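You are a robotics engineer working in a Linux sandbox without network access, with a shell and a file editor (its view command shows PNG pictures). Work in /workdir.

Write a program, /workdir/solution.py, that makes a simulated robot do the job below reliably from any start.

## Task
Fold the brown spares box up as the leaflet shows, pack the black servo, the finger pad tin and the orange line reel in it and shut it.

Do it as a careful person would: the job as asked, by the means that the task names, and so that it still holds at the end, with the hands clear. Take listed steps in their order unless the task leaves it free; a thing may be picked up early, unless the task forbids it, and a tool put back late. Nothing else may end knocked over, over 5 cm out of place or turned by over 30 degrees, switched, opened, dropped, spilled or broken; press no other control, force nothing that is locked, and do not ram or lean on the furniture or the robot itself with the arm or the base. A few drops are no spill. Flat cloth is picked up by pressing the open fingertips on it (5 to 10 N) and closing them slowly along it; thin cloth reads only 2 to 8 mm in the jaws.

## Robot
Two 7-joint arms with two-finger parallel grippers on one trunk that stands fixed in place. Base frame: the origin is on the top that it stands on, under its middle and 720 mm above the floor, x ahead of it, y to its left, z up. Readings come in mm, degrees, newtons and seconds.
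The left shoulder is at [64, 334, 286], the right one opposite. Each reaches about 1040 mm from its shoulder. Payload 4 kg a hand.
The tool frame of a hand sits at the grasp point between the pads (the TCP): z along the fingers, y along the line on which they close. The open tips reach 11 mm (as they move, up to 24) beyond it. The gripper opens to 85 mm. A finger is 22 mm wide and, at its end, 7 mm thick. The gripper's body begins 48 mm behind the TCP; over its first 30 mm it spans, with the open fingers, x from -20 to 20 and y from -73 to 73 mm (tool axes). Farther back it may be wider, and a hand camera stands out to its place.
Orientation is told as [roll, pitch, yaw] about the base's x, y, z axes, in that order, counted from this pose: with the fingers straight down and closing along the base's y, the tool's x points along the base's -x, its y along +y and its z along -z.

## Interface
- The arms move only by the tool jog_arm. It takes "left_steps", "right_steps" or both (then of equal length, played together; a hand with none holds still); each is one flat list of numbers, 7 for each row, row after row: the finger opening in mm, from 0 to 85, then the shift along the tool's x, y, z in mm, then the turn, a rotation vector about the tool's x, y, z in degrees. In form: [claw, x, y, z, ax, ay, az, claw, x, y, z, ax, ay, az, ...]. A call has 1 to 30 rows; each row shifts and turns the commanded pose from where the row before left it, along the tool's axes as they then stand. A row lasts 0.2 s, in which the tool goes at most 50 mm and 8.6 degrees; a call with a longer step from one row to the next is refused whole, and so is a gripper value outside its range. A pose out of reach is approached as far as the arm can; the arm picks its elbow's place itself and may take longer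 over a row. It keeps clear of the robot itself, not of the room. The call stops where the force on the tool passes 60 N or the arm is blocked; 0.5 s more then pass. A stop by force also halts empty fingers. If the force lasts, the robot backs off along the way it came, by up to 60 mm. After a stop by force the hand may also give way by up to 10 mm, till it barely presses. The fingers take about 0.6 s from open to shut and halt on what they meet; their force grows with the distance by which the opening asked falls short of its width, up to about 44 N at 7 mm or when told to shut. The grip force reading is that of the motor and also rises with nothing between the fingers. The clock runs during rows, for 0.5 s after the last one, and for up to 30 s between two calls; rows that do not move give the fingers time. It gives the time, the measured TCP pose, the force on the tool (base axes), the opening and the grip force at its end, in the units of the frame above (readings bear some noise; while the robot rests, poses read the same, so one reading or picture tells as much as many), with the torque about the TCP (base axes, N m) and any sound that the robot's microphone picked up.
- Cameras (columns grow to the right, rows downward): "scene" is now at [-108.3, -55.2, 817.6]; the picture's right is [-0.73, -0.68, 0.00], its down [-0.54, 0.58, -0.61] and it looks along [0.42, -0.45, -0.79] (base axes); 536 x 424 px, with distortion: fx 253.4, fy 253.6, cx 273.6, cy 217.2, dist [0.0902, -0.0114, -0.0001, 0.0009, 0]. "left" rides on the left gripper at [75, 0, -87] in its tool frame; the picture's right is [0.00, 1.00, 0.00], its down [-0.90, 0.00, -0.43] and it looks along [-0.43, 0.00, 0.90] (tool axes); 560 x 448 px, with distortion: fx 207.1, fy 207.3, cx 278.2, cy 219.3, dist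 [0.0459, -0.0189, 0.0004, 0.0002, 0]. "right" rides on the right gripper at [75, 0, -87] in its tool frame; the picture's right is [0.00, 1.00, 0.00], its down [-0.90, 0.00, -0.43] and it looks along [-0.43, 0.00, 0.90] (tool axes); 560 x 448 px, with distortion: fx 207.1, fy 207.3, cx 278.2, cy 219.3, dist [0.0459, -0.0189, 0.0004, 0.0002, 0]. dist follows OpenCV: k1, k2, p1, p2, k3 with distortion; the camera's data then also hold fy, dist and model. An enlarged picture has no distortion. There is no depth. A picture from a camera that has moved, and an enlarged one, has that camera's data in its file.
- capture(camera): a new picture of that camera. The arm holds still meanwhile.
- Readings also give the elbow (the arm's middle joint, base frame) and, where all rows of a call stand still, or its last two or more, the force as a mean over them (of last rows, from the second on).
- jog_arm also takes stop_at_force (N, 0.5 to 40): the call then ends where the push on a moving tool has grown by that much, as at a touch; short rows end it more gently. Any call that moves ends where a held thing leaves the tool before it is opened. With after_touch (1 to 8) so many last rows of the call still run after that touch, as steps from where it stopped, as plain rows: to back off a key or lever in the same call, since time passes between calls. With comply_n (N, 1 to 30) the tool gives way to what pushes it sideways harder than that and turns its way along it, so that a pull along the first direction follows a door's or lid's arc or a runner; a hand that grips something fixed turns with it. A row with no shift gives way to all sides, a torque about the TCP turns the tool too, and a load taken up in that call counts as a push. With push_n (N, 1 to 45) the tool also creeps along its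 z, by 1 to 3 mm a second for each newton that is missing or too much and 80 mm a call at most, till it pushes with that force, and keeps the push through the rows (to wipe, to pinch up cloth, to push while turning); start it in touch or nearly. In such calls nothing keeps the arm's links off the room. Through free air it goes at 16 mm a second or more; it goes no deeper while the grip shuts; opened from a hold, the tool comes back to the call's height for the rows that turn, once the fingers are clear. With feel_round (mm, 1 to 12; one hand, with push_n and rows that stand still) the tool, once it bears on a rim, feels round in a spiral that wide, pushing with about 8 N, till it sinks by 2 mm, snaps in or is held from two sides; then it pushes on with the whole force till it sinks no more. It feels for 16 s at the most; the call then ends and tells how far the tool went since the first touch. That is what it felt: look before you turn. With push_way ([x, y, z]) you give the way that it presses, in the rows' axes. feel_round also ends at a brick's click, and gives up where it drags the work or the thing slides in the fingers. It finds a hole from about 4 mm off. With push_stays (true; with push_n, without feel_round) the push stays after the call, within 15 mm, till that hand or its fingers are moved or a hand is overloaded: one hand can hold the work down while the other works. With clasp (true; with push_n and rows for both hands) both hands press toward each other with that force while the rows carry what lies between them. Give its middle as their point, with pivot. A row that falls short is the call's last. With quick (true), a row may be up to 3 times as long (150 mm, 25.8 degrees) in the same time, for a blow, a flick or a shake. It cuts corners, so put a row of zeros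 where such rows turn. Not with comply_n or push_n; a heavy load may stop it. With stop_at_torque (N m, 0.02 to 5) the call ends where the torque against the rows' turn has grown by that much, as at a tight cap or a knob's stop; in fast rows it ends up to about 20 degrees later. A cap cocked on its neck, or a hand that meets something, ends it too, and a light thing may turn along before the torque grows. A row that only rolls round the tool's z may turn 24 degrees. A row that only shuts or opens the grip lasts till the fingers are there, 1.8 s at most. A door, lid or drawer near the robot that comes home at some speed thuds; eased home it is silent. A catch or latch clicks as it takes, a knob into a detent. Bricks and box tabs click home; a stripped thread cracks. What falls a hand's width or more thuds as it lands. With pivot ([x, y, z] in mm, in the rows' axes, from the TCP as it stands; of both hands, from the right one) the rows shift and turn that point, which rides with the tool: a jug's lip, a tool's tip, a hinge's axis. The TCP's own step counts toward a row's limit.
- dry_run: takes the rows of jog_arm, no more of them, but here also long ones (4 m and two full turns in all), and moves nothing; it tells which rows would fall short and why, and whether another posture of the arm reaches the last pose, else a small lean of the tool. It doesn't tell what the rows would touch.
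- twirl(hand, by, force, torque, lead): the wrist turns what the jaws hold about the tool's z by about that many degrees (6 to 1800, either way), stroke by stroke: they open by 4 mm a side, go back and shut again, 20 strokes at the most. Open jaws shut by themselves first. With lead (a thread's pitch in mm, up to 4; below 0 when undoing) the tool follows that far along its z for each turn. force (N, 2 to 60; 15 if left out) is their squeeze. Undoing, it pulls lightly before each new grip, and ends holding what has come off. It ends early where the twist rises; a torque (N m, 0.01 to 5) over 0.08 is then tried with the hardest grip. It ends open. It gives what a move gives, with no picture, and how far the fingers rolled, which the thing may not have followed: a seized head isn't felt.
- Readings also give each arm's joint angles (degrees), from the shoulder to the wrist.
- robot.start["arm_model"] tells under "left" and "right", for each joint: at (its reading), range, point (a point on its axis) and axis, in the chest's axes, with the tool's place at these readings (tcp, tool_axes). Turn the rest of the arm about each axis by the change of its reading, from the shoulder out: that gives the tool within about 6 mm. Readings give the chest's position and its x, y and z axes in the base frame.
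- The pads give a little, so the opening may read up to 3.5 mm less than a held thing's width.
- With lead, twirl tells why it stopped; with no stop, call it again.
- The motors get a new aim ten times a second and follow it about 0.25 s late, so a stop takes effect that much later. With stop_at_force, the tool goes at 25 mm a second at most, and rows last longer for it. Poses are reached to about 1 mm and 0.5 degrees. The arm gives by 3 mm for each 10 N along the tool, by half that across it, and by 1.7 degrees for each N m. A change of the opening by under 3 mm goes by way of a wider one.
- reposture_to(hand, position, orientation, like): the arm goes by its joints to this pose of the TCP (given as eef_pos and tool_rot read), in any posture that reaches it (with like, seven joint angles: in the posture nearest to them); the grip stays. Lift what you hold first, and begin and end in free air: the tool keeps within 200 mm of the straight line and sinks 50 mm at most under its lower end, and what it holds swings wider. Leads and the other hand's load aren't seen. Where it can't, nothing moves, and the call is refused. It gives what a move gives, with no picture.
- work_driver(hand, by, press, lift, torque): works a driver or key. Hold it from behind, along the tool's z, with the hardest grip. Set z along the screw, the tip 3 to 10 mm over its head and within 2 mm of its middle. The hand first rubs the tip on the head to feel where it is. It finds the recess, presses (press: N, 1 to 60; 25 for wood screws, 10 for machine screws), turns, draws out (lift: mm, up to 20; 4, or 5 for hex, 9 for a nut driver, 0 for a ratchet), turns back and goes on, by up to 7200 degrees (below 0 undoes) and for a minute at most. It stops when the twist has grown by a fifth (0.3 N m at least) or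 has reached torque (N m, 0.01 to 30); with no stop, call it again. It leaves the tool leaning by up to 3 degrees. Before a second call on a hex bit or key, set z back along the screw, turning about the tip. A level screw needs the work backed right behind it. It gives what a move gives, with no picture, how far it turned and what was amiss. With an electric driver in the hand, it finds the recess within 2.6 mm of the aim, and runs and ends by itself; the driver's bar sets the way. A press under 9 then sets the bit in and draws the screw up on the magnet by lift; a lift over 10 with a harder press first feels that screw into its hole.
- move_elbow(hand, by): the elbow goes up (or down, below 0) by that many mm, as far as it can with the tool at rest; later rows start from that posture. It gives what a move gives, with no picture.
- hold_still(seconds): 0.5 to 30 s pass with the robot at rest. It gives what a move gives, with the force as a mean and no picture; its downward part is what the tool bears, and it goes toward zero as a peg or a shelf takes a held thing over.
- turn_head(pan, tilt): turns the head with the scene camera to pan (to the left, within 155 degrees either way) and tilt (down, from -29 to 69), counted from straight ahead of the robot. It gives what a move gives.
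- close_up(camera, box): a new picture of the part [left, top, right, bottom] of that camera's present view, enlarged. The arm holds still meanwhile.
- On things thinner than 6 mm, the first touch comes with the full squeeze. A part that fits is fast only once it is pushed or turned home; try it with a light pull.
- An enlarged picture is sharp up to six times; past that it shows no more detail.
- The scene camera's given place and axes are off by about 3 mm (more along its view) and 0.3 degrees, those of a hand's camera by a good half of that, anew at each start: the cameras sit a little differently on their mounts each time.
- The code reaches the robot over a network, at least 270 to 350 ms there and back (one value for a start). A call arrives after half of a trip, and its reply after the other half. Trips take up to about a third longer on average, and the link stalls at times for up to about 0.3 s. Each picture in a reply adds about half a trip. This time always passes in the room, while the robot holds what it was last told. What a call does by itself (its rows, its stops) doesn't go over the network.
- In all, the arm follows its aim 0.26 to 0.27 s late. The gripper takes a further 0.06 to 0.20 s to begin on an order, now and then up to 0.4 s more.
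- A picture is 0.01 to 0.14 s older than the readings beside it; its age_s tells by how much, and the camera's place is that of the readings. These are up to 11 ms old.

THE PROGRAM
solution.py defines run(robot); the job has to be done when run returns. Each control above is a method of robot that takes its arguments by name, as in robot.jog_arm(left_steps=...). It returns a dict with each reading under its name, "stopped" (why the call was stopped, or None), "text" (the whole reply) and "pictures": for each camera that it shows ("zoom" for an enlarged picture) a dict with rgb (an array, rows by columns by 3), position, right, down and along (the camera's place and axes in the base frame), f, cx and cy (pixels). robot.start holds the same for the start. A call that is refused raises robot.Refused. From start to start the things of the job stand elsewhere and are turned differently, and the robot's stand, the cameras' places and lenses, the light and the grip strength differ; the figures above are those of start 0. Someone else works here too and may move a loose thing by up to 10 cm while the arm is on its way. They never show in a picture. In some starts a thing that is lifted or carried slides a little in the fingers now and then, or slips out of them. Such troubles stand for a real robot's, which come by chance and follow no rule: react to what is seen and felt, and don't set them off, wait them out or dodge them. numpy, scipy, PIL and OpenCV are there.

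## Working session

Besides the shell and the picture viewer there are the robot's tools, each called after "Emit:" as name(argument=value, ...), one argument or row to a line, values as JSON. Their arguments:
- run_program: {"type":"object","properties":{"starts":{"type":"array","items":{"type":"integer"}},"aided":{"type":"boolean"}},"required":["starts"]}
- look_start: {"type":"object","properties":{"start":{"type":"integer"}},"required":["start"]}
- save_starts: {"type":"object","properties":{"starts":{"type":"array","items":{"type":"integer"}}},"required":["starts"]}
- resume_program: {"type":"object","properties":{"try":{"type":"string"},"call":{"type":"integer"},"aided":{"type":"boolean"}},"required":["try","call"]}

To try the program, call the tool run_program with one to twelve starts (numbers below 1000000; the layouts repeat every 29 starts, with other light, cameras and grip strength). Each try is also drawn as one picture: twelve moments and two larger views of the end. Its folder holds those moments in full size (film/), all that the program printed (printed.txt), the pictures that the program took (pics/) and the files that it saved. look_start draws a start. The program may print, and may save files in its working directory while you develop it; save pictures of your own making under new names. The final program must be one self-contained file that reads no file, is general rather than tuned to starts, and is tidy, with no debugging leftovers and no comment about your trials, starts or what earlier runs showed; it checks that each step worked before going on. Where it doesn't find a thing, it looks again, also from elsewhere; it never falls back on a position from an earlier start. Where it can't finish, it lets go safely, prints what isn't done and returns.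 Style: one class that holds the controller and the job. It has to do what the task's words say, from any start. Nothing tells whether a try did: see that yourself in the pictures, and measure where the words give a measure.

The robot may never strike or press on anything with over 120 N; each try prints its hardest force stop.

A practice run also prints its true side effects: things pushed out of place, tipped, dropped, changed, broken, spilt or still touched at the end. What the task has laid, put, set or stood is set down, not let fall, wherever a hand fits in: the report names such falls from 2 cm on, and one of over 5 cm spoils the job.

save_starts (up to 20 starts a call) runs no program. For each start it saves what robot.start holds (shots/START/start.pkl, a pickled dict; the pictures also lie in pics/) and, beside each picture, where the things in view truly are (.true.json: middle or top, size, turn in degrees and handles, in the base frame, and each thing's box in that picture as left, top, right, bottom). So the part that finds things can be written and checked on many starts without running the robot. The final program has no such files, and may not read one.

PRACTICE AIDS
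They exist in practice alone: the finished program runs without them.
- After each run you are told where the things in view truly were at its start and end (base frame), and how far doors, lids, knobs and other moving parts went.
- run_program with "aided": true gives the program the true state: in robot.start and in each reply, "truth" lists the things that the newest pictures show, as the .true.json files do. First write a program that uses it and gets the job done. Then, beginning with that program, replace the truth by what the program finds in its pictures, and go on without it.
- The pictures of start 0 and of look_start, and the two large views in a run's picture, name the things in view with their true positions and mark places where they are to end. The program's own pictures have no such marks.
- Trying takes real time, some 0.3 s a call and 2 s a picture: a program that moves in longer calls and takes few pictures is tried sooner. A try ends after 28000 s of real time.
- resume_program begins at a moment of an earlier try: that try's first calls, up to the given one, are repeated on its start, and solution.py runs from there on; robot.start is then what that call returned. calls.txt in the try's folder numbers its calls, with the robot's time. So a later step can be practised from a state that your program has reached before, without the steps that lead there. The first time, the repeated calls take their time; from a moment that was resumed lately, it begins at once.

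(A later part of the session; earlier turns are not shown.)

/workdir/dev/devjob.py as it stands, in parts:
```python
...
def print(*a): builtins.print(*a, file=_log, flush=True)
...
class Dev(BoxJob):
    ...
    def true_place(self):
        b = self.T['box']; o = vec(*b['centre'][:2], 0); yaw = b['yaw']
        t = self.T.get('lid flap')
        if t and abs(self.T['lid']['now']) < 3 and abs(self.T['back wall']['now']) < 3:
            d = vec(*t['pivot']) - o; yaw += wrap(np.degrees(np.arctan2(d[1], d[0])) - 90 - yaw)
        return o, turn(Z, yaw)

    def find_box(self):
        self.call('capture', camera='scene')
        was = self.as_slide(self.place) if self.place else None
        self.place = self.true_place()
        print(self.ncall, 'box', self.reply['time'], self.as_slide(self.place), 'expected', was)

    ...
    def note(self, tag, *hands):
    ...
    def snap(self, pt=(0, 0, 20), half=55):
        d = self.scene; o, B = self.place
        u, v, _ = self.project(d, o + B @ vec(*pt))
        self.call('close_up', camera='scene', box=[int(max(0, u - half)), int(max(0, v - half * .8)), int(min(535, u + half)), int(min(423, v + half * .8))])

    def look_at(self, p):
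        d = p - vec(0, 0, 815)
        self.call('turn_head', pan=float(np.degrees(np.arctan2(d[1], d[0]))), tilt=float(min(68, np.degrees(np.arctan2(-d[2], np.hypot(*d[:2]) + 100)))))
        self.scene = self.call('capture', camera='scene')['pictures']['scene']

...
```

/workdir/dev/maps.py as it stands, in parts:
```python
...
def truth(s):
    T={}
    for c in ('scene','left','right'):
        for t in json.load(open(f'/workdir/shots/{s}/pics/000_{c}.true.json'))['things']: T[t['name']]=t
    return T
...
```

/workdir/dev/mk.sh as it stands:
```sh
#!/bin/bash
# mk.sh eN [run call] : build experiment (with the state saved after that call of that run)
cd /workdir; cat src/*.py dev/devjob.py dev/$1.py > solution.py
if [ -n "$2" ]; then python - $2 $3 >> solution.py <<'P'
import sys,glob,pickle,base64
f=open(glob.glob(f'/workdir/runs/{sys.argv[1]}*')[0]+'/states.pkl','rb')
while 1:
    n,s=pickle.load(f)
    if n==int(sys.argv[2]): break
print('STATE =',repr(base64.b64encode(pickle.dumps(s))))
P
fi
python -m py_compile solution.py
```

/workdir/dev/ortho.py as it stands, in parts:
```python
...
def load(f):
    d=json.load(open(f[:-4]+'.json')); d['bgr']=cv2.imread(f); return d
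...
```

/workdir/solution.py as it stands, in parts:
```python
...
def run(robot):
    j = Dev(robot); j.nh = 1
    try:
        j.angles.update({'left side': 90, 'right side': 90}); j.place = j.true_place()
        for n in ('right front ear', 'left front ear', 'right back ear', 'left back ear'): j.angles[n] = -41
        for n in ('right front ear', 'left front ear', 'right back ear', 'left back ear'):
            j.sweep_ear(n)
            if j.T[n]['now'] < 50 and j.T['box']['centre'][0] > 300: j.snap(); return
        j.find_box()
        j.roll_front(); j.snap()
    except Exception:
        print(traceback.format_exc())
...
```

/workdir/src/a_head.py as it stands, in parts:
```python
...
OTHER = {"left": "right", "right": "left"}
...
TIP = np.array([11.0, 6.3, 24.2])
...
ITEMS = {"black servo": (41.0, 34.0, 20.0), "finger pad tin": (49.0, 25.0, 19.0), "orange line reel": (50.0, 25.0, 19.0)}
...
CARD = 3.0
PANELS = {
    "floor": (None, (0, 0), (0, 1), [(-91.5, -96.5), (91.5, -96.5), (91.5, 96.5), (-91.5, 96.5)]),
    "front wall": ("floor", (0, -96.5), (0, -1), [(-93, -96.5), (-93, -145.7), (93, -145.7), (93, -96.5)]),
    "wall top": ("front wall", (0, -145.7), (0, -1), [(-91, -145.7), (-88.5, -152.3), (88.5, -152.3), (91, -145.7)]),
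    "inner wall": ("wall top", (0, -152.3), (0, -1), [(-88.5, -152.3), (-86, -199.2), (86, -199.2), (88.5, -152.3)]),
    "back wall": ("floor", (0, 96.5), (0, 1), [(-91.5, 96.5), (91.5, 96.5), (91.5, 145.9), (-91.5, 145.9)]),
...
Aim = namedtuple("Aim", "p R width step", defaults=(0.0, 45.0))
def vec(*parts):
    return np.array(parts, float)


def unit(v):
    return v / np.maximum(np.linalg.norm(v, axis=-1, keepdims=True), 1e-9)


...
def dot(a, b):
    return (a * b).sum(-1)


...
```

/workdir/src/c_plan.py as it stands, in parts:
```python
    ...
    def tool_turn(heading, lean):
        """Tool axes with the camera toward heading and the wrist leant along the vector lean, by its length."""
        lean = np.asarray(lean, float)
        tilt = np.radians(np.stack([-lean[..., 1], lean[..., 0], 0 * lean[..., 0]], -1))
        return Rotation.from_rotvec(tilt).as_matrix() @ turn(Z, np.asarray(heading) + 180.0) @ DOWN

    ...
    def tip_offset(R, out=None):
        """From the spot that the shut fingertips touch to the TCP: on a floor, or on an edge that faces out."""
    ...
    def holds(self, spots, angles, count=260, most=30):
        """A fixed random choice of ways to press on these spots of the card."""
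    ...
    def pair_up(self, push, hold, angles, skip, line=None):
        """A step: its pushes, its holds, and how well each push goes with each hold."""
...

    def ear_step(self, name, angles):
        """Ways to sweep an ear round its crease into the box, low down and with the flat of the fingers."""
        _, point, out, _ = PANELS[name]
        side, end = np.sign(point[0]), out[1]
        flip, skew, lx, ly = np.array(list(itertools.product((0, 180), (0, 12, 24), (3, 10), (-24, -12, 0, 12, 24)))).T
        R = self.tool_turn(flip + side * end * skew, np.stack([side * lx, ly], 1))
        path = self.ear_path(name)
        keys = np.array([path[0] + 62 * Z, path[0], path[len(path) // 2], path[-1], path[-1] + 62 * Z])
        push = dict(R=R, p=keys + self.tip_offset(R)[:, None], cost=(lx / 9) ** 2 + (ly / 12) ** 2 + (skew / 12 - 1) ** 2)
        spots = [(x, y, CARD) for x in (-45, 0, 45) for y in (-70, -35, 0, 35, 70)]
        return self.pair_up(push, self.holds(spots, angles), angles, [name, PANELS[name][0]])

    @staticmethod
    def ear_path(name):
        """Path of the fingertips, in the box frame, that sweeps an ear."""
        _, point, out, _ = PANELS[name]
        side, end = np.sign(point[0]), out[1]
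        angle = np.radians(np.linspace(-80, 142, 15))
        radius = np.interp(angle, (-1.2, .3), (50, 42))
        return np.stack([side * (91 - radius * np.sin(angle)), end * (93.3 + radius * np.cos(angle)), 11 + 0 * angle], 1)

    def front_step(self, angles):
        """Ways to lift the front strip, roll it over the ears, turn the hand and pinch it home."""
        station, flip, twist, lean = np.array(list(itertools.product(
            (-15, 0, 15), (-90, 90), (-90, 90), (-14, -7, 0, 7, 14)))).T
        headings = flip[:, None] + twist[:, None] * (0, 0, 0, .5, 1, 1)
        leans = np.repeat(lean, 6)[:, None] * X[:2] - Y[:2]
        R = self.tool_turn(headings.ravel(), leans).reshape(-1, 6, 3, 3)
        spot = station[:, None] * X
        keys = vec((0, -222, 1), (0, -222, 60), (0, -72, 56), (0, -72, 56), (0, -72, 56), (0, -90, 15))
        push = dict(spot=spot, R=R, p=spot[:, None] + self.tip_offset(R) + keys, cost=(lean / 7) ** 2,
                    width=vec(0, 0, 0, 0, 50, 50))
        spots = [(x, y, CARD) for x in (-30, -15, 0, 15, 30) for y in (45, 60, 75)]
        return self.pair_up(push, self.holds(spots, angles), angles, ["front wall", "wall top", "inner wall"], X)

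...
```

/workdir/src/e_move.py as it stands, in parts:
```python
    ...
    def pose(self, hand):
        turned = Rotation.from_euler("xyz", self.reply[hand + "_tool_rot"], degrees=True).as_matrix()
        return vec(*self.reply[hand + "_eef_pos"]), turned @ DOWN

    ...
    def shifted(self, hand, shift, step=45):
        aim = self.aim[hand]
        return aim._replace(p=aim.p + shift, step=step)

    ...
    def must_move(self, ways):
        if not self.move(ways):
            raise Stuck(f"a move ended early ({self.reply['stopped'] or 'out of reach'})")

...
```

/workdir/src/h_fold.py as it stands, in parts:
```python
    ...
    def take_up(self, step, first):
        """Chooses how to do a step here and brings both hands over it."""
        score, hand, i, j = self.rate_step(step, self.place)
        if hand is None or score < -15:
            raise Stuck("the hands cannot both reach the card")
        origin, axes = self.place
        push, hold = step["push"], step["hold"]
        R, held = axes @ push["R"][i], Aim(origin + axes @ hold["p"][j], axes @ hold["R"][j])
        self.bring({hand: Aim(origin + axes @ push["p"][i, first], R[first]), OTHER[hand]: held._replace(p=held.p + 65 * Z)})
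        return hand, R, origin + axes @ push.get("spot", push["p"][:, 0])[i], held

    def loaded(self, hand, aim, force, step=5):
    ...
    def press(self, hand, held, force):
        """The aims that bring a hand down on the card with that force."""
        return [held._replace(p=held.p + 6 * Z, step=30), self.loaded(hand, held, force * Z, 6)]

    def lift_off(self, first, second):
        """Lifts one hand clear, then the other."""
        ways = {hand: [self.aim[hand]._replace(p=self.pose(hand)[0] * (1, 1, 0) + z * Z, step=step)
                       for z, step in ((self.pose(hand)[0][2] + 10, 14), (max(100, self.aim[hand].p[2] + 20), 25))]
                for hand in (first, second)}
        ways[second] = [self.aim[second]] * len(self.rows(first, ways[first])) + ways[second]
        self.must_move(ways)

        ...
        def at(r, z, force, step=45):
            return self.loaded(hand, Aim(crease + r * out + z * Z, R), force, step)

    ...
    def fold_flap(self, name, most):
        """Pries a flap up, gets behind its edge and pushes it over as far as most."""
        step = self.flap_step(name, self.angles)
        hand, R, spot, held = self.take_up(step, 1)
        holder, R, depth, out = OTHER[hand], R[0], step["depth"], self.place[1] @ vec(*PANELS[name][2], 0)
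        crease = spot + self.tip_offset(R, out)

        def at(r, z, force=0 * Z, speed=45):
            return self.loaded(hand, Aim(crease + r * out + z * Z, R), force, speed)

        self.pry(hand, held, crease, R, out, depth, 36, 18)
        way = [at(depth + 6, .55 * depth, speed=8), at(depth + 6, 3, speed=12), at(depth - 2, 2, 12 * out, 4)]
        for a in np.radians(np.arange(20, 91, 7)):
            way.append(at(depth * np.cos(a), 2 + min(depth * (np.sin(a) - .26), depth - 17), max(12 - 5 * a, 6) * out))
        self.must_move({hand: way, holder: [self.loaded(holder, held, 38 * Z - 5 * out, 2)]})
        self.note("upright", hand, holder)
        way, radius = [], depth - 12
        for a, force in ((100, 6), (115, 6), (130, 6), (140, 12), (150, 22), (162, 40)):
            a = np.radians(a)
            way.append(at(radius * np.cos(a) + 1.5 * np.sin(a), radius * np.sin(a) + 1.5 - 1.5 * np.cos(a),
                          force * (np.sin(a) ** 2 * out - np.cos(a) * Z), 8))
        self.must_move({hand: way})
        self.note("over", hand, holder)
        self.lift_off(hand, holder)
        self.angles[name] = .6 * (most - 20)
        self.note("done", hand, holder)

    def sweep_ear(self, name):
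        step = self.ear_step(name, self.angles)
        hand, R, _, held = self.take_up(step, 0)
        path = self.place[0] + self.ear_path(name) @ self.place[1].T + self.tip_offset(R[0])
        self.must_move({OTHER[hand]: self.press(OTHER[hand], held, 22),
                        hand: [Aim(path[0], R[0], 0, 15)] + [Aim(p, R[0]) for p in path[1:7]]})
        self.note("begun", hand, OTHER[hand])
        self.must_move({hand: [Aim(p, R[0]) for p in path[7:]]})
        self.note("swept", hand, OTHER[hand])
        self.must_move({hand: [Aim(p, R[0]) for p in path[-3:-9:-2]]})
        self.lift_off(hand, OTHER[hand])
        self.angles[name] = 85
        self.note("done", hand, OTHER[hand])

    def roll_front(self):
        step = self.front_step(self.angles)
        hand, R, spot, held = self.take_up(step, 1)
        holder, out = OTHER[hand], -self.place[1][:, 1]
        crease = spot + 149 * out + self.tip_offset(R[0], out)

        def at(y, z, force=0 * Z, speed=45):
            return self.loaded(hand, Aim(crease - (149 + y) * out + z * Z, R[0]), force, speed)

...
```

```bash
cd /workdir; python - <<'P'
s=open('src/h_fold.py').read()
a=s.index("        way, radius = [], depth - 12\n")
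b=s.index("        self.lift_off(hand, holder)\n        self.angles[name] = .6")
s=s[:a]+'''        way, radius = [], depth - 12
        for a in np.radians(np.linspace(100, most - 3, 6)):
            force = np.interp(a, np.radians((132, 150)), (6, 20)) if "side" in name else 6
            way.append(at(radius * np.cos(a) + 1.5 * np.sin(a), radius * np.sin(a) + 1.5 - 1.5 * np.cos(a),
                          force * (np.sin(a) * out - np.cos(a) * Z), 8))
        for _ in range(4):
            self.must_move({hand: way})
            corner = self.pose(hand)[0] - crease - 1.5 * Z
            reached = np.degrees(np.arctan2(corner[2], dot(corner, out))) % 360 + 2.3
            self.note(f"over {reached:.1f}", hand, holder)
            if reached > most - 2 or self.force(hand)[2] > 38:
                break
            way = [self.shifted(hand, -min(1.1 * (most - reached), 6) * Z, 4)]
'''+s[b:]
s=s.replace("self.angles[name] = .6 * (most - 20)","self.angles[name] = .55 * most")
open('src/h_fold.py','w').write(s)
s=open('src/c_plan.py').read()
s=s.replace("11 + 0 * angle], 1)","5.5 + 0 * angle], 1)").replace("(0, 12, 24), (3, 10),","(0, 12, 24), (5, 11),")
open('src/c_plan.py','w').write(s)
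P
cat > dev/e9.py <<'P'
def run(robot):
    j = Dev(robot); j.nh = 1
    try:
        j.look_at(vec(400, -50, 0)); j.find_box()
        for n in ('right side', 'left side'):
            j.fold_flap(n, 153); j.find_box()
        for n in ('right front ear', 'left front ear', 'right back ear', 'left back ear'):
            j.sweep_ear(n); j.find_box()
            if n in j.T and j.T[n]['now'] < 50 and j.T['box']['centre'][0] > 300: j.snap(); return
        j.roll_front(); j.snap()
    except Exception:
        print(traceback.format_exc())
P
dev/mk.sh e9 021 69; python dev/fake.py 17 "422,-95,38" | cut -c1-150 | tail -3; grep "plan\|over" /tmp/log.txt | cut -c1-170
```

```text
136 183 let go: r tip[ -0.  -84.5   8.8] e[0 0 0] F[0 0 0] w26.0/0.1 |  | box [108. 403.] -21.0 
137 185 done: r tip[ -0.  -84.5  76.2] e[0 0 0] F[0 0 0] w26.0/0.1 |  | box [108. 403.] -21.0 
 7.33626127243042
  plan 26 right push x [ 1. -0. -0.] z [-0.  0. -1.] [164.1  30.   25.4] hold [-72.5  30.    3. ] x [-0.7 -0.7  0.1] z [ 0.2 -0.3 -0.9]
78 23 over 169.1: r tip[58.5 30.3 10.3] e[0 0 0] F[0 0 0] |  | box [108. 403.] -21.0 
  plan 18 right push x [-1.  0. -0.] z [ 0.   0.4 -0.9] [-164.1   20.2   25.9] hold [72.5 30.   3. ] x [1.  0.  0.1] z [ 0.1 -0.2 -1. ]
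87 54 over 165.2: r tip[-61.9  29.3  14.6] e[0 0 0] F[0 0 0] |  | box [108. 403.] -21.0 
  plan 9 left push x [-1.   0.   0.1] z [-0.1 -0.4 -0.9] [142.3 -92.2  93. ] hold [-45.  35.   3.] x [1.  0.  0.2] z [ 0.2 -0.4 -0.9]
  plan 34 right push x [1.  0.2 0.1] z [ 0.1  0.2 -1. ] [-142.3 -107.    93.7] hold [ 0. 70.  3.] x [ 0.7 -0.7 -0. ] z [-0.  0. -1.]
  plan 21 left push x [-1.  -0.2  0. ] z [-0.1  0.2 -1. ] [142.3  97.   92.9] hold [  0. -70.   3.] x [-0.7 -0.7 -0.3] z [ 0.2  0.2 -1. ]
  plan 34 left push x [-1.   0.2 -0.1] z [ 0.1  0.  -1. ] [-142.3  102.    92.7] hold [  0. -70.   3.] x [ 1.   0.  -0.1] z [-0.1  0.1 -1. ]
  plan 29 right push x [ 0. -1. -0.] z [ 0.1  0.  -1. ] [  -2.9 -222.4   26. ] hold [ 0. 75.  3.] x [ 0.7 -0.7  0.1] z [ 0.  -0.1 -1. ]
```

Emit:
resume_program(
  try="021_start17",
  call=69,
  aided=true,
)

```text
start 17: the program ran to its end; ended at 240 s after 32 calls; force stops 0; side effects: none; picture: runs/028_start17/film.png
truly, at the start (base frame, mm): brown spares box middle [259.0, 289.0, 2.0], turned 17.0 degrees; black servo middle [91.0, -174.0, 10.0], turned -64.0 degrees; brown spares box inside top [258.0, 291.0, 3.0], turned 17.0 degrees; finger pad tin middle [96.0, 142.0, 10.0], turned 12.0 degrees; orange line reel middle [238.0, -94.0, 10.0], turned 108.0 degrees; leaflet middle [530.0, 357.0, 133.0], turned -88.0 degrees; brown spares box right lid wing middle [288.0, 551.0, 2.0], turned to 0.0 degrees (shut 90.0, open 0.0); brown spares box inner wall middle [311.0, 121.0, 2.0], turned to 0.0 degrees (shut 90.0, open 0.0); brown spares box right back ear middle [333.0, 439.0, 2.0], turned to 0.0 degrees (shut 90.0, open 0.0); brown spares box wall top middle [303.0, 147.0, 2.0], turned to -0.0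 degrees (shut 90.0, open 0.0); brown spares box front wall middle [295.0, 173.0, 2.0], turned to -0.0 degrees (shut 90.0, open 0.0); brown spares box right front ear middle [406.0, 207.0, 2.0], turned to -0.0 degrees (shut 90.0, open 0.0); brown spares box left front ear middle [185.0, 138.0, 2.0], turned to -0.0 degrees (shut 90.0, open 0.0); brown spares box right side middle [370.0, 324.0, 2.0], turned to 0.0 degrees (shut 90.0, open 0.0); brown spares box lid middle [188.0, 516.0, 2.0], turned to 0.0 degrees (shut 90.0, open 0.0); brown spares box back wall middle [223.0, 405.0, 2.0], turned to -0.0 degrees (shut 90.0, open 0.0)
truly, at the end (base frame, mm): brown spares box middle [386.0, -100.0, 2.0], turned 29.0 degrees; black servo middle [91.0, -174.0, 10.0], turned -64.0 degrees; brown spares box inside top [385.0, -99.0, 3.0], turned 29.0 degrees; finger pad tin middle [177.0, -212.0, 10.0], turned 78.0 degrees; orange line reel middle [329.0, -330.0, 10.0], turned -180.0 degrees; brown spares box right front ear middle [528.0, -162.0, 26.0], turned to 2.3 degrees (shut 90.0, open 0.0); brown spares box left side middle [302.0, -146.0, 26.0], turned to 80.0 degrees (shut 90.0, open 0.0); brown spares box right side middle [469.0, -54.0, 26.0], turned to 81.5 degrees (shut 90.0, open 0.0); brown spares box back wall middle [328.0, 6.0, 2.0], turned to -0.0 degrees (shut 90.0, open 0.0); brown spares box front wall middle [445.0, -206.0, 2.0], turned to 0.0 degrees (shut 90.0, open 0.0); brown spares box left back ear middle [236.0, -48.0, 24.0], turned to -23.6 degrees (shut 90.0, open 0.0); brown spares box wall top middle [458.0, -231.0, 2.0], turned to 0.1 degrees (shut 90.0, open 0.0); brown spares box inner wall middle [471.0, -255.0, 2.0], turned to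 1.3 degrees (shut 90.0, open 0.0); brown spares box left front ear middle [349.0, -257.0, 23.0], turned to -26.7 degrees (shut 90.0, open 0.0); brown spares box right back ear middle [427.0, 55.0, 23.0], turned to -34.0 degrees (shut 90.0, open 0.0); brown spares box lid middle [272.0, 108.0, 2.0], turned to -0.0 degrees (shut 90.0, open 0.0)
truly, parts that move: brown spares box right lid wing turns from 90 (shut) to 0 (open) degrees: 0 at the start, 0 to 1 on the way, 0.9 at the end; brown spares box inner wall turns from 90 (shut) to 0 (open) degrees: 0 at the start, 0 to 1.9 on the way, 1.3 at the end; brown spares box right back ear turns from 90 (shut) to 0 (open) degrees: 0 at the start, -52.1 to 0.3 on the way, -34 at the end; brown spares box wall top turns from 90 (shut) to 0 (open) degrees: -0 at the start, -0 to 0.2 on the way, 0.1 at the end; brown spares box front wall turns from 90 (shut) to 0 (open) degrees: -0 at the start, -3.1 to 0.1 on the way, 0 at the end; brown spares box right front ear turns from 90 (shut) to 0 (open) degrees: -0 at the start, -33.2 to 15.6 on the way, 2.3 at the end; brown spares box left front ear turns from 90 (shut) to 0 (open) degrees: -0 at the start, -43.5 to 0.2 on the way, -26.7 at the end; brown spares box right side turns from 90 (shut) to 0 (open) degrees: 0 at the start, 0 to 154.3 on the way, 81.5 at the end
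```

```bash
cd /workdir; cat $(ls -d runs/*|tail -1)/log.txt | cut -c1-200 | grep -v "plan\|down:\|push:\|seat\|upright\|pried"
```

```text
72 box 150.1 [369.7 -31.   38. ] expected [234.1 370.3  17. ]
79 176 over 146.3: r tip[72.7 29.9 22.6] e[12  0 14] F[11  1 19] | RBE-20 RS145 | box [-1.  1.] 0.0 
80 177 over 155.4: r tip[69.6 30.  17.6] e[ 9  0 15] F[ 3  1 23] | RBE-52 RS154 | box [-1.  1.] 0.0 
81 181 done: r tip[67.5 28.4 73.3] e[-2 -2 -2] F[1 0 0] | RBE-34 RS82 | box [0. 2.] 0.0 
82 box 180.6 [368.7 -29.   38. ] expected [369.7 -31.   38. ]
90 212 over 148.0: r tip[-71.5  29.2  24.8] e[-5  0  6] F[-11   0  16] | LS144 LBE-19 RBE-34 RS82 LFE-19 | box [1. 1.] 0.3 
91 213 over 156.1: r tip[-68.7  29.3  20.4] e[-2  0  7] F[-8  1 18] | LS152 LBE-43 RBE-34 RS82 LFE-44 | box [1. 1.] 0.3 
92 216 done: r tip[-69.2  28.9  79.4] e[-1  0  2] F[0 0 0] | LS80 LBE-27 RBE-34 RS82 LFE-27 | box [-0.  3.] 0.2 
93 box 215.6 [366.5 -27.2  38.2] expected [368.7 -29.   38. ]
96 231 begun: l tip[  87.1 -136.5   11.4] e[ 7 -2  2] F[ 7 -5 -1] | LS80 LBE-27 RBE-34 RS104 LFE-27 RFE11 | box [-3. -1.] -0.6 
97 234 swept: l tip[ 74.6 -74.6  23.8] e[  9 -13  14] F[ 10 -16   9] | LS80 LBE-24 RBE-34 RS106 FW-3 LFE-27 IW2 RFE16 | box [-20.  25.] -3.8 1
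99 239 done: l tip[  59.  -119.    76.1] e[ 0  2 -2] F[0 0 1] | LS80 LBE-24 RBE-34 RS82 LFE-27 RFE2 | box [-30.  16.] -5.4 
100 box 238.6 [340.  -28.5  32.7] expected [366.5 -27.2  38.2]
```

```bash
cd /workdir
cat dev/off.py; cat /tmp/scan.py | head -60; cat dev/maps.py | head -50
```

```text
import sys,pickle,json,time,types
sys.path.insert(0,'/workdir/dev')
import glob
src=''.join(open(f).read() for f in sorted(glob.glob('/workdir/src/*.py')))
exec(src)
from maps import truth
np.set_printoptions(precision=1,suppress=True,linewidth=200)
def job(s):
    j=BoxJob(types.SimpleNamespace(start=pickle.load(open(f'/workdir/shots/{s}/start.pkl','rb'))))
    j.T=T=truth(s); j.find_table(list(j.robot.start['pictures'].values()))
    t=T['leaflet']; j.leaflet=(vec(*t['centre'][:2],0),turn(Z,t['yaw']))
    t=T['brown spares box']; j.place=(vec(*t['centre'][:2],0),turn(Z,t['yaw']))
    return j
import sys; sys.path.insert(0,'dev')
from off import *
steps=pickle.load(open('/tmp/steps.pkl','rb'))
pts=[]
for n,(_,_,_,o) in PANELS.items():
    o=np.array(o,float)
    for a,b in zip(o,np.roll(o,1,0)):
        for t in np.linspace(0,1,int(np.linalg.norm(b-a)/30)+2)[:-1]: pts.append((*(a+t*(b-a)),0))
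pts=np.array(pts)
G=[['left side','right side','front','right front ear','left front ear','right back ear','left back ear'],['left lid wing','right lid wing','lid flap']]
for s in eval(sys.argv[1]):
    j=job(s); t=time.time(); res=[]
    for x in range(100,560,40):
        for y in range(-520,400,40):
            for a in range(-180,180,15):
                o,B=vec(x,y,0),turn(Z,a); P=o+pts@B.T
                if j.leaflet_gap(P).min()<15 or j.table_gaps(P).min()<15 or j.trunk_gap(P).min()<10: continue
                res.append([x,y,a])
    out=[]
    for x,y,a in res:
        sc=[]
        for g in G:
            m=99
            for n in list(g):
                m=min(m,j.rate_step(steps[n],(vec(x,y,0),turn(Z,a)),0)[0])
                if m<0: g.remove(n); g.insert(0,n); break
            sc.append(m)
        out.append((x,y,a,*sc))
    out=np.array(out); np.save(f'/tmp/scan{s}.npy',out)
    a0=np.degrees(np.arctan2(j.place[1][1,0],j.place[1][0,0]))
    print(s,'start',j.place[0][:2],round(a0),len(out),round(time.time()-t),'n>5',(out[:,3]>5).sum(),(out[:,4]>5).sum(),(out[:,3:].min(1)>5).sum(),'best',out[np.argmax(out[:,3])],out[np.argmax(out[:,4])],out[np.argmax(out[:,3:].min(1))],flush=True)
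import cv2,json,numpy as np,sys
sys.path.insert(0,'dev'); from ortho import *
half=[(0,-199.2),(86,-199.2),(88.5,-152),(93,-146),(93,-96),(94.5,-93),(94.5,-153),(128,-153),(138.5,-133),(138.5,-93),(140.7,-93),(140.7,93),(138.5,93),(138.5,130),(128,149.5),(94.5,149.5),(88,152),(115,168),(129,197),(129,307),(88,323),(83,330),(72,371),(0,371)]
OUT=np.array(half+[(-x,y) for x,y in half[::-1]])
def truth(s):
    T={}
    for c in ('scene','left','right'):
        for t in json.load(open(f'/workdir/shots/{s}/pics/000_{c}.true.json'))['things']: T[t['name']]=t
    return T
def R2(a): a=np.radians(a); return np.array([[np.cos(a),-np.sin(a)],[np.sin(a),np.cos(a)]])
if __name__=='__main__':
    ims=[];S=.26
    for s in eval(sys.argv[1]):
        xs=np.arange(900,-400,-1/S);ys=np.arange(750,-1000,-1/S)
        P=np.stack(np.broadcast_arrays(xs[:,None],ys[None,:],0.),-1)
        out=np.zeros(P.shape[:2]+(3,),np.uint8)
        for c in ('left','right','scene'):
            d=load(f'shots/{s}/pics/000_{c}.png');u,v=proj(d,P)
            ok=(u>1)&(v>1)&(u<d['bgr'].shape[1]-2)&(v<d['bgr'].shape[0]-2)&((P-d['position'])@np.array(d['along'])>.45*np.linalg.norm(P-d['position'],axis=-1))
            if c!='scene': ok&=v<240
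            im=cv2.remap(d['bgr'],u.astype('f4'),v.astype('f4'),cv2.INTER_LINEAR)
            g=(out[...,1]>out[...,2]*1.15)
            ok&=~g if c=='scene' else ok
            out[ok]=im[ok]
        px=lambda p:np.int32(np.stack([(750-p[...,1])*S,(900-p[...,0])*S],-1))
        T=truth(s)
        b=T['brown spares box'];cv2.polylines(out,[px(OUT@R2(b['yaw']).T+b['centre'][:2])],1,(0,200,255))
        if 'leaflet' in T:
            b=T['leaflet'];cv2.polylines(out,[px(np.array([(1,1),(1,-1),(-1,-1),(-1,1)])*(210,96)@R2(b['yaw']).T+b['centre'][:2])],1,(255,0,255))
        for n,t in T.items():
            if 'box' not in n and n!='leaflet': cv2.circle(out,tuple(px(np.array(t['centre']))),7,(0,0,255) if t['centre'][2]<50 else (255,255,0))
        for y in (334,-334):
            for r in (46,245,700): cv2.circle(out,tuple(px(np.array([64,y]))),int(r*S),(255,255,255))
        cv2.circle(out,tuple(px(np.array([0,0]))),int(46*S),(255,255,255))
        cv2.putText(out,str(s),(4,20),0,.7,(0,255,255),2);ims.append(out)
    while len(ims)%4: ims.append(ims[0]*0)
    cv2.imwrite('/tmp/a.png',np.vstack([np.hstack(ims[i:i+4]) for i in range(0,len(ims),4)]))
```

```bash
cd /workdir; python dev/maps.py "[0,4,6,7,17,1,25,9]"; python - <<'P'
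import sys; sys.path.insert(0,'dev')
from off import *
for s in range(29):
    T=truth(s); b=T['brown spares box']; l=T['leaflet']
    st=pickle.load(open(f'shots/{s}/start.pkl','rb'))
    print(s,b['centre'][:2],b['yaw'],'L',l['centre'][:2],l['yaw'],[T[n]['centre'][:2] if n in T else None for n in ITEMS], [k for k in T if 'box' not in k and k not in ITEMS and k!='leaflet'], np.round(st['arm_model']['left']['point'][0][:2]))
P
```

```text
0 [274.0, -395.0] 76.0 L [529.0, -107.0] -44.0 [[477.0, -571.0], [426.0, -644.0], [608.0, -422.0]] [] [ 60. 330.]
1 [182.0, 86.0] 17.0 L [523.0, 153.0] -92.0 [[147.0, -233.0], [56.0, -216.0], [272.0, -225.0]] [] [ 60. 330.]
2 [225.0, 120.0] -5.0 L [515.0, 276.0] -86.0 [[64.0, -155.0], [166.0, -149.0], [465.0, -87.0]] [] [ 60. 330.]
3 [233.0, 197.0] -5.0 L [490.0, 226.0] -90.0 [[169.0, -198.0], [261.0, -74.0], [399.0, -44.0]] [] [ 60. 330.]
4 [312.0, -425.0] 18.0 L [422.0, -25.0] -34.0 [[511.0, -378.0], [494.0, -666.0], [563.0, -531.0]] [] [ 60. 330.]
5 [186.0, 62.0] -17.0 L [498.0, 222.0] -95.0 [[193.0, -233.0], [16.0, -152.0], [351.0, -109.0]] [] [ 60. 330.]
6 [262.0, -264.0] 71.0 L [325.0, 44.0] -43.0 [[549.0, -523.0], [384.0, -461.0], [608.0, -432.0]] [] [ 60. 330.]
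7 [319.0, -390.0] 40.0 L [448.0, -14.0] -51.0 [[434.0, -639.0], [557.0, -625.0], [558.0, -497.0]] [] [ 60. 330.]
8 [261.0, 147.0] 4.0 L [517.0, 153.0] -87.0 [[186.0, -198.0], [185.0, -110.0], [323.0, -158.0]] [] [ 60. 330.]
9 [156.0, 147.0] 4.0 L [506.0, 189.0] -93.0 [[157.0, -128.0], [223.0, -304.0], [295.0, -130.0]] [] [ 60. 330.]
10 [298.0, -388.0] 56.0 L [479.0, -60.0] -50.0 [[426.0, -625.0], [485.0, -560.0], [632.0, -613.0]] [] [ 60. 330.]
11 [191.0, -216.0] 29.0 L [397.0, 43.0] -41.0 [[322.0, -484.0], [361.0, -575.0], [578.0, -392.0]] [] [ 60. 330.]
12 [212.0, -213.0] 75.0 L [433.0, 35.0] -43.0 [[286.0, -540.0], [467.0, -590.0], [436.0, -430.0]] [] [ 60. 330.]
13 [192.0, 140.0] -19.0 L [509.0, 190.0] -90.0 [[44.0, -211.0], [143.0, -237.0], [378.0, -135.0]] [] [ 60. 330.]
14 [296.0, -409.0] 15.0 L [423.0, -12.0] -54.0 [[473.0, -679.0], [517.0, -510.0], [667.0, -415.0]] [] [ 60. 330.]
15 [242.0, -196.0] 78.0 L [425.0, 27.0] -45.0 [[244.0, -458.0], [419.0, -571.0], [443.0, -476.0]] [] [ 60. 330.]
16 [200.0, 107.0] -9.0 L [510.0, 97.0] -86.0 [[229.0, -231.0], [404.0, -256.0], [218.0, -333.0]] [] [ 60. 330.]
17 [259.0, 289.0] 17.0 L [530.0, 357.0] -88.0 [[91.0, -174.0], [96.0, 142.0], [238.0, -94.0]] [] [ 60. 330.]
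18 [292.0, -342.0] 22.0 L [488.0, -65.0] -46.0 [[387.0, -595.0], [467.0, -653.0], [569.0, -484.0]] [] [ 60. 330.]
19 [306.0, -405.0] 77.0 L [534.0, -159.0] -54.0 [[506.0, -663.0], [600.0, -481.0], [431.0, -624.0]] [] [ 60. 330.]
20 [208.0, 111.0] 14.0 L [525.0, 105.0] -92.0 [[9.0, -190.0], [311.0, -127.0], [405.0, -179.0]] [] [ 60. 330.]
21 [180.0, 138.0] 10.0 L [468.0, 263.0] -83.0 [[204.0, -116.0], [377.0, -39.0], [377.0, -118.0]] [] [ 60. 330.]
22 [302.0, -366.0] 64.0 L [569.0, -141.0] -48.0 [[438.0, -623.0], [540.0, -514.0], [651.0, -454.0]] ['tape roll'] [ 60. 330.]
23 [196.0, 104.0] -18.0 L [521.0, 86.0] -95.0 [[166.0, -173.0], [352.0, -264.0], [313.0, -115.0]] [] [ 60. 330.]
24 [233.0, -232.0] 59.0 L [356.0, 37.0] -44.0 [[480.0, -580.0], [500.0, -407.0], [431.0, -452.0]] [] [ 60. 330.]
25 [54.0, -174.0] -1.0 L [422.0, -210.0] -89.0 [[-1.0, -428.0], [203.0, -419.0], [311.0, -499.0]] ['tape roll'] [ 60. 330.]
26 [306.0, -320.0] 54.0 L [470.0, -71.0] -45.0 [[420.0, -565.0], [281.0, -540.0], [494.0, -511.0]] [] [ 60. 330.]
27 [275.0, -396.0] 76.0 L [440.0, -32.0] -45.0 [[494.0, -643.0], [543.0, -478.0], [586.0, -366.0]] [] [ 60. 330.]
28 [271.0, -289.0] 51.0 L [411.0, -31.0] -49.0 [[452.0, -433.0], [336.0, -542.0], [517.0, -495.0]] [] [ 60. 330.]
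```

View /tmp/a.png

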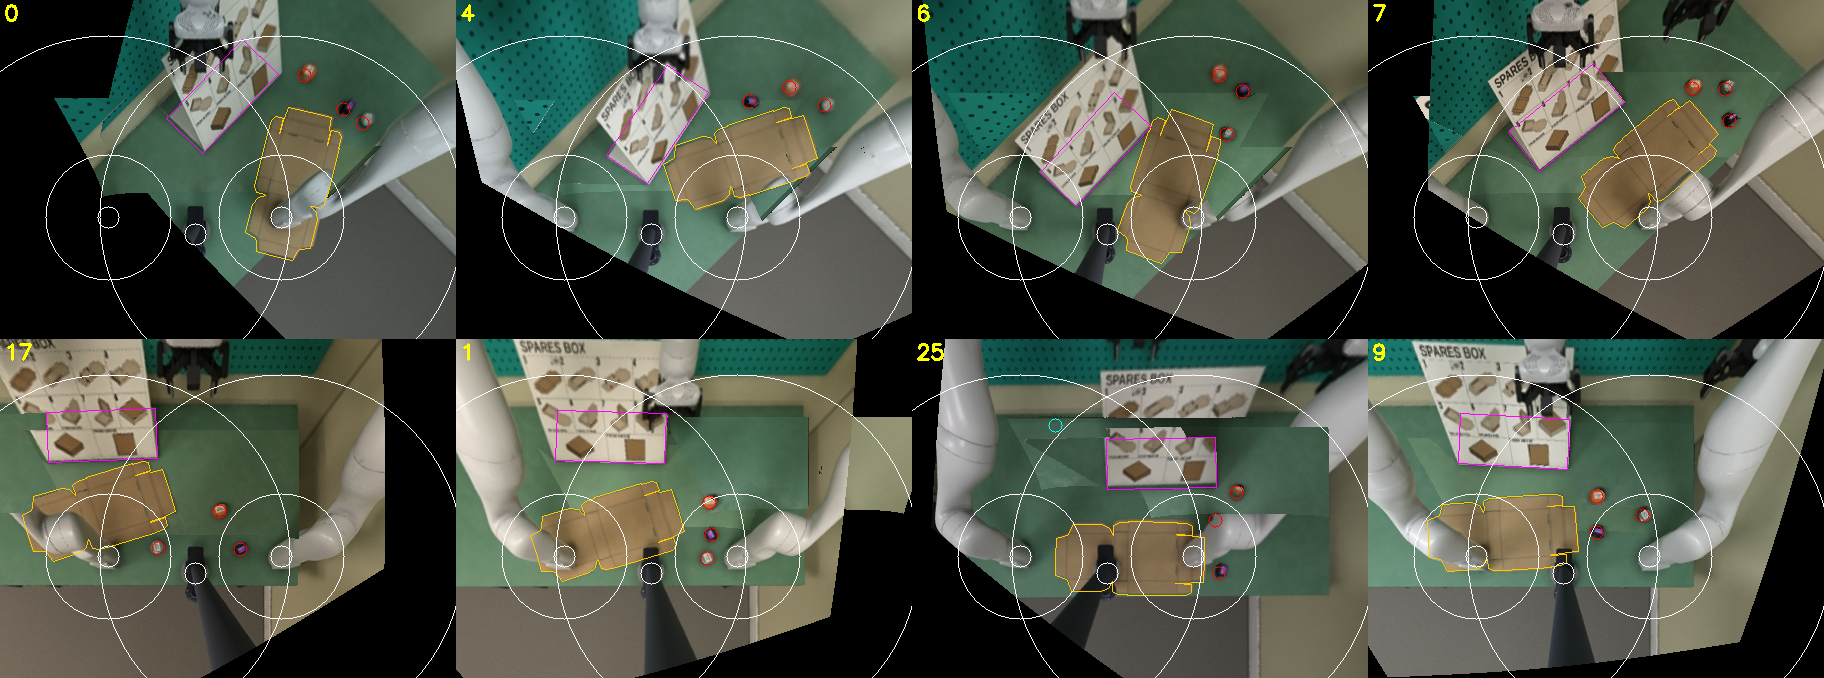

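```bash
cd /workdir; python - <<'P'
s=open('src/c_plan.py').read()
a=s.index("    def ear_step")
b=s.index("    def front_step")
s=s[:a]+'''    def ear_step(self, name, angles):
        """Ways to sweep an ear round its crease, with the fingers leant back so that their tips push it low down."""
        side, end = np.sign(PANELS[name][1])
        flip, skew, back, aside = np.array(list(itertools.product((0, 180), (14, 28), (15, 22, 29), (-12, 0, 12)))).T
        behind, beside = unit(vec(side, .4 * end)), unit(vec(-.4 * side, end))
        R = self.tool_turn(flip + side * end * skew, np.outer(back + np.abs(aside) / 4, behind) + np.outer(aside, beside))
        path = self.ear_path(name, R)
        keys = np.stack([path[:, 0] + 62 * Z, path[:, 0], path[:, 7], path[:, -1], path[:, -1] + 62 * Z], 1)
        push = dict(R=R, p=keys, path=path, cost=(back / 15) ** 2 + (aside / 9) ** 2)
        spots = [(x, y, CARD) for x in (-45, 0, 45) for y in (-70, -35, 0, 35, 70)]
        return self.pair_up(push, self.holds(spots, angles), angles, [name, PANELS[name][0]])

    def ear_path(self, name, R):
        """For these tool turns, the TCP paths in the box frame that sweep an ear."""
        side, end = np.sign(PANELS[name][1])
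        angle = np.radians(np.linspace(-58, 160, 15))[:, None]
        along = np.cos(angle) * end * Y - np.sin(angle) * side * X
        ahead = -np.cos(angle) * side * X - np.sin(angle) * end * Y
        rise = (42 * R[..., 2] / R[..., 2, 2, None])[:, None] * (1, 1, 0)
        flat, back = np.abs(R[..., 0] @ ahead.T) * TIP[0], np.abs(R[..., 1] @ ahead.T)
        lead = flat + np.maximum(TIP[1] * back, 19 * back + dot(rise, ahead))
        radius = 42 - dot(rise, along) * np.clip(angle[:, 0] - 1, 0, 1)
        tips = vec(side * 91.5, end * 93.3, 5.5) + radius[..., None] * along - (lead[..., None] + CARD / 2) * ahead
        return tips + self.tip_offset(R)[:, None]

'''+s[b:]
open('src/c_plan.py','w').write(s)
s=open('src/h_fold.py').read()
s=s.replace('''        hand, R, _, held = self.take_up(step, 0)
        path = self.place[0] + self.ear_path(name) @ self.place[1].T + self.tip_offset(R[0])
''','''        hand, R, _, held = self.take_up(step, 0)
        path = self.place[0] + self.ear_path(name, self.place[1].T @ R[:1])[0] @ self.place[1].T
''').replace("path[1:7]]})","path[1:6]]})").replace("for p in path[7:]]})","for p in path[6:]]})").replace("path[-3:-9:-2]","path[-2:-8:-1]")
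open('src/h_fold.py','w').write(s)
P
cat > dev/e9.py <<'P'
def run(robot):
    j = Dev(robot); j.nh = 1
    try:
        j.angles.update({'left side': 90, 'right side': 90}); j.place = j.true_place()
        for n in ('right front ear', 'left front ear', 'right back ear', 'left back ear'): j.angles[n] = -41
        for n in ('right front ear', 'left front ear', 'right back ear', 'left back ear'):
            j.sweep_ear(n)
            if 350 < j.T['box']['centre'][0] and np.linalg.norm(j.true_place()[0] - j.place[0]) > 9: j.snap(); return
        j.find_box()
        j.roll_front(); j.snap()
    except Exception:
        print(traceback.format_exc())
P
sed 's/ j.place = j.true_place()//; s/350 </950 </' dev/e9.py > dev/e9f.py; dev/mk.sh e9f 026 98; python dev/fake.py 17 | cut -c1-150 | tail -3; grep "plan\|begun\|swept" /tmp/log.txt | cut -c1-170; dev/mk.sh e9 026 98
```

```text
Stuck: the hands cannot both reach the card

 0.5408616065979004
  plan -70 left push x [-0.9  0.3  0.3] z [-0.4 -0.1 -0.9] [ 141.4 -104.8   94.7] hold [-45.  35.   3.] x [1. 0. 0.] z [ 0. -0. -1.]
```

```bash
cd /workdir; python - <<'P'
s=open('src/c_plan.py').read()
a=s.index("    def ear_step")
b=s.index("    def front_step")
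s=s[:a]+'''    def ear_step(self, name, angles):
        """Ways to sweep an ear round its crease.

        The flat of the fingers turns with the ear and leans back, so that the tips push it low down;
        pushed higher, it would tip the side in and dig into the card under it.
        """
        side, end = np.sign(PANELS[name][1])
        flip, (back, aside) = np.repeat((0, 180), 9), np.array(2 * [
            (4, 0), (6, -8), (6, 8), (13, 0), (11, -16), (11, 16), (22, -10), (22, 10), (16, 25)]).T
        behind, beside = unit(vec(side, .58 * end)), unit(vec(-.58 * side, end))
        ear = np.linspace(-58, 160, 15)
        headings = flip[:, None] + side * end * np.clip(ear, 5, 55)
        leans = np.repeat(np.outer(back, behind) + np.outer(aside, beside), len(ear), 0)
        R = self.tool_turn(headings.ravel(), leans).reshape(*headings.shape, 3, 3)
        ear = np.radians(ear)[:, None]
        along = np.cos(ear) * end * Y - np.sin(ear) * side * X
        ahead = -np.cos(ear) * side * X - np.sin(ear) * end * Y
        rise = 42 * R[..., 2] / R[..., 2, 2, None] * (1, 1, 0)
        flat, edge = np.abs(dot(R[..., 0], ahead)), np.abs(dot(R[..., 1], ahead))
        lead = TIP[0] * flat + np.maximum(TIP[1] * edge, 19 * edge + dot(rise, ahead)) + CARD / 2
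        radius = 42 - dot(rise, along) * np.clip(ear[:, 0] - 1, 0, 1)
        path = vec(side * 91.5, end * 93.3, 5.5) + radius[..., None] * along - lead[..., None] * ahead + self.tip_offset(R)
        keys = [0, 0, 7, 14, 8]
        push = dict(R=R[:, keys], p=path[:, keys] + np.outer((62, 0, 0, 0, 62), Z), path=path, turns=R,
                    cost=(back / 14) ** 2 + (aside / 10) ** 2)
        spots = [(x, y, CARD) for x in (-45, 0, 45) for y in (-70, -35, 0, 35, 70)]
        return self.pair_up(push, self.holds(spots, angles), angles, [name, PANELS[name][0]])

'''+s[b:]
open('src/c_plan.py','w').write(s)
s=open('src/h_fold.py').read()
s=s.replace('''        return hand, R, origin + axes @ push.get("spot", push["p"][:, 0])[i], held
''','''        return hand, R, origin + axes @ push["spot"][i] if "spot" in push else i, held
''')
a=s.index("    def sweep_ear")
b=s.index("    def roll_front")
s=s[:a]+'''    def sweep_ear(self, name):
        step = self.ear_step(name, self.angles)
        hand, _, i, held = self.take_up(step, 0)
        origin, axes = self.place
        way = [Aim(origin + axes @ p, axes @ R) for p, R in zip(step["push"]["path"][i], step["push"]["turns"][i])]
        self.must_move({OTHER[hand]: self.press(OTHER[hand], held, 22), hand: [way[0]._replace(step=15)] + way[1:7]})
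        self.note("begun", hand, OTHER[hand])
        self.must_move({hand: way[7:10]})
        self.note("half", hand, OTHER[hand])
        self.must_move({hand: way[10:]})
        self.note("swept", hand, OTHER[hand])
        self.must_move({hand: way[-2:7:-1]})
        self.lift_off(hand, OTHER[hand])
        self.angles[name] = 85
        self.note("done", hand, OTHER[hand])

'''+s[b:]
open('src/h_fold.py','w').write(s)
P
dev/mk.sh e9f 026 98; python dev/fake.py 17 | cut -c1-150 | tail -3; grep "plan\|begun\|swept" /tmp/log.txt | cut -c1-170; dev/mk.sh e9 026 98
```

```text
150 129 let go: r tip[-15.  -84.5   7.5] e[0 0 0] F[0 0 0] w26.0/0.1 | LS91 LBE-41 | box [109. 401.] -21.0 
151 132 done: r tip[-15.  -84.5  76. ] e[0 0 0] F[0 0 0] w26.0/0.1 | LS91 LBE-41 | box [109. 401.] -21.0 
 3.440112590789795
  plan -12 left push x [-1.   0.1  0.1] z [-0.1  0.  -1. ] [140.9 -96.6  92.5] hold [-45.  70.   3.] x [-0.7 -0.7  0. ] z [ 0. -0. -1.]
101 12 begun: l tip[  77.3 -134.8    6.3] e[0 0 0] F[0 0 0] | LS91 LBE-41 | box [109. 401.] -21.0 
103 15 swept: l tip[ 53.3 -60.1   6.3] e[0 0 0] F[0 0 0] | LS91 LBE-41 | box [109. 401.] -21.0 
  plan 32 right push x [-1.  -0.1 -0. ] z [ 0.   0.2 -1. ] [-143.   -95.1   92.8] hold [ 0. 70.  3.] x [ 0.7 -0.7 -0. ] z [-0.  0. -1.]
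108 32 begun: r tip[ -77.3 -134.7    7.6] e[0 0 0] F[0 0 0] | LS91 LBE-41 | box [109. 401.] -21.0 
110 35 swept: r tip[-54.9 -54.2   7.7] e[0 0 0] F[0 0 0] | LS91 LBE-41 | box [109. 401.] -21.0 
  plan 8 left push x [-1.  -0.1  0.1] z [-0.1 -0.  -1. ] [140.9  96.6  92.5] hold [  0. -70.   3.] x [-0.7 -0.7 -0.3] z [ 0.2  0.2 -1. ]
115 49 begun: l tip[ 77.3 134.8   6.3] e[0 0 0] F[0 0 0] | LS91 LBE-41 | box [109. 401.] -21.0 
117 53 swept: l tip[53.3 60.1  6.3] e[0 0 0] F[0 0 0] | LS91 LBE-41 | box [109. 401.] -21.0 
  plan 34 left push x [-1.   0.1 -0.2] z [ 0.2 -0.1 -1. ] [-144.1   98.7   93.9] hold [  0. -70.   3.] x [ 1.   0.  -0.1] z [-0.1  0.1 -1. ]
122 68 begun: l tip[-77.1 134.6   8.1] e[0 0 0] F[0 0 0] | LS91 LBE-41 | box [109. 401.] -21.0 
124 72 swept: l tip[-47.7  56.6   8.3] e[0 0 0] F[0 0 0] | LS91 LBE-41 | box [109. 401.] -21.0 
  plan 28 right push x [-0. -1. -0.] z [ 0.  0. -1.] [ -15.  -222.4   25.4] hold [-30.  75.   3.] x [ 0.7 -0.7 -0.2] z [-0.3 -0.1 -1. ]
```

Emit:
resume_program(
  try="026_start17",
  call=98,
  aided=true,
)

```text
start 17: the program ran to its end; ended at 228 s after 1 calls; force stops 0; side effects: none; picture: runs/029_start17/film.png
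truly, at the start (base frame, mm): brown spares box middle [259.0, 289.0, 2.0], turned 17.0 degrees; black servo middle [91.0, -174.0, 10.0], turned -64.0 degrees; brown spares box inside top [258.0, 291.0, 3.0], turned 17.0 degrees; finger pad tin middle [96.0, 142.0, 10.0], turned 12.0 degrees; orange line reel middle [238.0, -94.0, 10.0], turned 108.0 degrees; leaflet middle [530.0, 357.0, 133.0], turned -88.0 degrees; brown spares box right lid wing middle [288.0, 551.0, 2.0], turned to 0.0 degrees (shut 90.0, open 0.0); brown spares box inner wall middle [311.0, 121.0, 2.0], turned to 0.0 degrees (shut 90.0, open 0.0); brown spares box right back ear middle [333.0, 439.0, 2.0], turned to 0.0 degrees (shut 90.0, open 0.0); brown spares box wall top middle [303.0, 147.0, 2.0], turned to -0.0 degrees (shut 90.0, open 0.0); brown spares box front wall middle [295.0, 173.0, 2.0], turned to -0.0 degrees (shut 90.0, open 0.0); brown spares box right front ear middle [406.0, 207.0, 2.0], turned to -0.0 degrees (shut 90.0, open 0.0); brown spares box left front ear middle [185.0, 138.0, 2.0], turned to -0.0 degrees (shut 90.0, open 0.0); brown spares box right side middle [370.0, 324.0, 2.0], turned to 0.0 degrees (shut 90.0, open 0.0); brown spares box lid middle [188.0, 516.0, 2.0], turned to 0.0 degrees (shut 90.0, open 0.0); brown spares box back wall middle [223.0, 405.0, 2.0], turned to -0.0 degrees (shut 90.0, open 0.0)
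truly, at the end (base frame, mm): brown spares box middle [420.0, -93.0, 2.0], turned 38.0 degrees; black servo middle [91.0, -174.0, 10.0], turned -64.0 degrees; brown spares box inside top [419.0, -92.0, 3.0], turned 38.0 degrees; finger pad tin middle [177.0, -212.0, 10.0], turned 78.0 degrees; orange line reel middle [329.0, -330.0, 10.0], turned -180.0 degrees; brown spares box right front ear middle [577.0, -117.0, 27.0], turned to -41.4 degrees (shut 90.0, open 0.0); brown spares box left side middle [348.0, -149.0, 26.0], turned to 91.1 degrees (shut 90.0, open 0.0); brown spares box right side middle [491.0, -38.0, 26.0], turned to 91.4 degrees (shut 90.0, open 0.0); brown spares box left back ear middle [264.0, -71.0, 26.0], turned to -41.1 degrees (shut 90.0, open 0.0); brown spares box left front ear middle [404.0, -252.0, 26.0], turned to -41.0 degrees (shut 90.0, open 0.0); brown spares box back wall middle [345.0, 2.0, 2.0], turned to 0.0 degrees (shut 90.0, open 0.0); brown spares box front wall middle [494.0, -189.0, 2.0], turned to 0.0 degrees (shut 90.0, open 0.0); brown spares box wall top middle [511.0, -211.0, 2.0], turned to 0.2 degrees (shut 90.0, open 0.0); brown spares box inner wall middle [528.0, -233.0, 2.0], turned to 0.1 degrees (shut 90.0, open 0.0); brown spares box right back ear middle [436.0, 63.0, 26.0], turned to -41.4 degrees (shut 90.0, open 0.0); brown spares box left lid wing middle [188.0, 31.0, 2.0], turned to 0.6 degrees (shut 90.0, open 0.0)
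truly, parts that move: brown spares box right lid wing turns from 90 (shut) to 0 (open) degrees: 0 at the start, 0 to 0.9 on the way, 0.9 at the end; brown spares box inner wall turns from 90 (shut) to 0 (open) degrees: 0 at the start, 0 to 0.1 on the way, 0.1 at the end; brown spares box right back ear turns from 90 (shut) to 0 (open) degrees: 0 at the start, -41.4 to 0 on the way, -41.4 at the end; brown spares box wall top turns from 90 (shut) to 0 (open) degrees: -0 at the start, -0 to 0.2 on the way, 0.2 at the end; brown spares box front wall turns from 90 (shut) to 0 (open) degrees: -0 at the start, -0 to -0 on the way, 0 at the end; brown spares box right front ear turns from 90 (shut) to 0 (open) degrees: -0 at the start, -41.4 to -0 on the way, -41.4 at the end; brown spares box left front ear turns from 90 (shut) to 0 (open) degrees: -0 at the start, -41 to -0 on the way, -41 at the end; brown spares box right side turns from 90 (shut) to 0 (open) degrees: 0 at the start, 0 to 91.4 on the way, 91.4 at the end
```

```bash
cd /workdir; cat $(ls -d runs/*|tail -1)/log.txt | cut -c1-200 | grep -v "plan\|down:\|push:\|seat\|upright\|pried"
```

```text
STOP jog_arm stopped in row 24 (left hand): the arm was blocked; the commanded pose is now the measured
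Traceback (most recent call last):
  File "solution.py", line 1021, in run
    j.sweep_ear(n)
    ~~~~~~~~~~~^^^
  File "solution.py", line 868, in sweep_ear
    hand, _, i, held = self.take_up(step, 0)
                       ~~~~~~~~~~~~^^^^^^^^^
  File "solution.py", line 790, in take_up
    self.bring({hand: Aim(origin + axes @ push["p"][i, first], R[first]), OTHER[hand]: held._replace(p=held.p + 65 * Z)})
    ~~~~~~~~~~^^^^^^^^^^^^^^^^^^^^^^^^^^^^^^^^^^^^^^^^^^^^^^^^^^^^^^^^^^^^^^^^^^^^^^^^^^^^^^^^^^^^^^^^^^^^^^^^^^^^^^^^^^^
  File "solution.py", line 571, in bring
    self.must_move(leg)
    ~~~~~~~~~~~~~~^^^^^
  File "solution.py", line 462, in must_move
    raise Stuck(f"a move ended early ({self.reply['stopped'] or 'out of reach'})")
<run_path>.Stuck: a move ended early (stopped in row 24 (left hand): the arm was blocked; the commanded pose is now the measured one)
```

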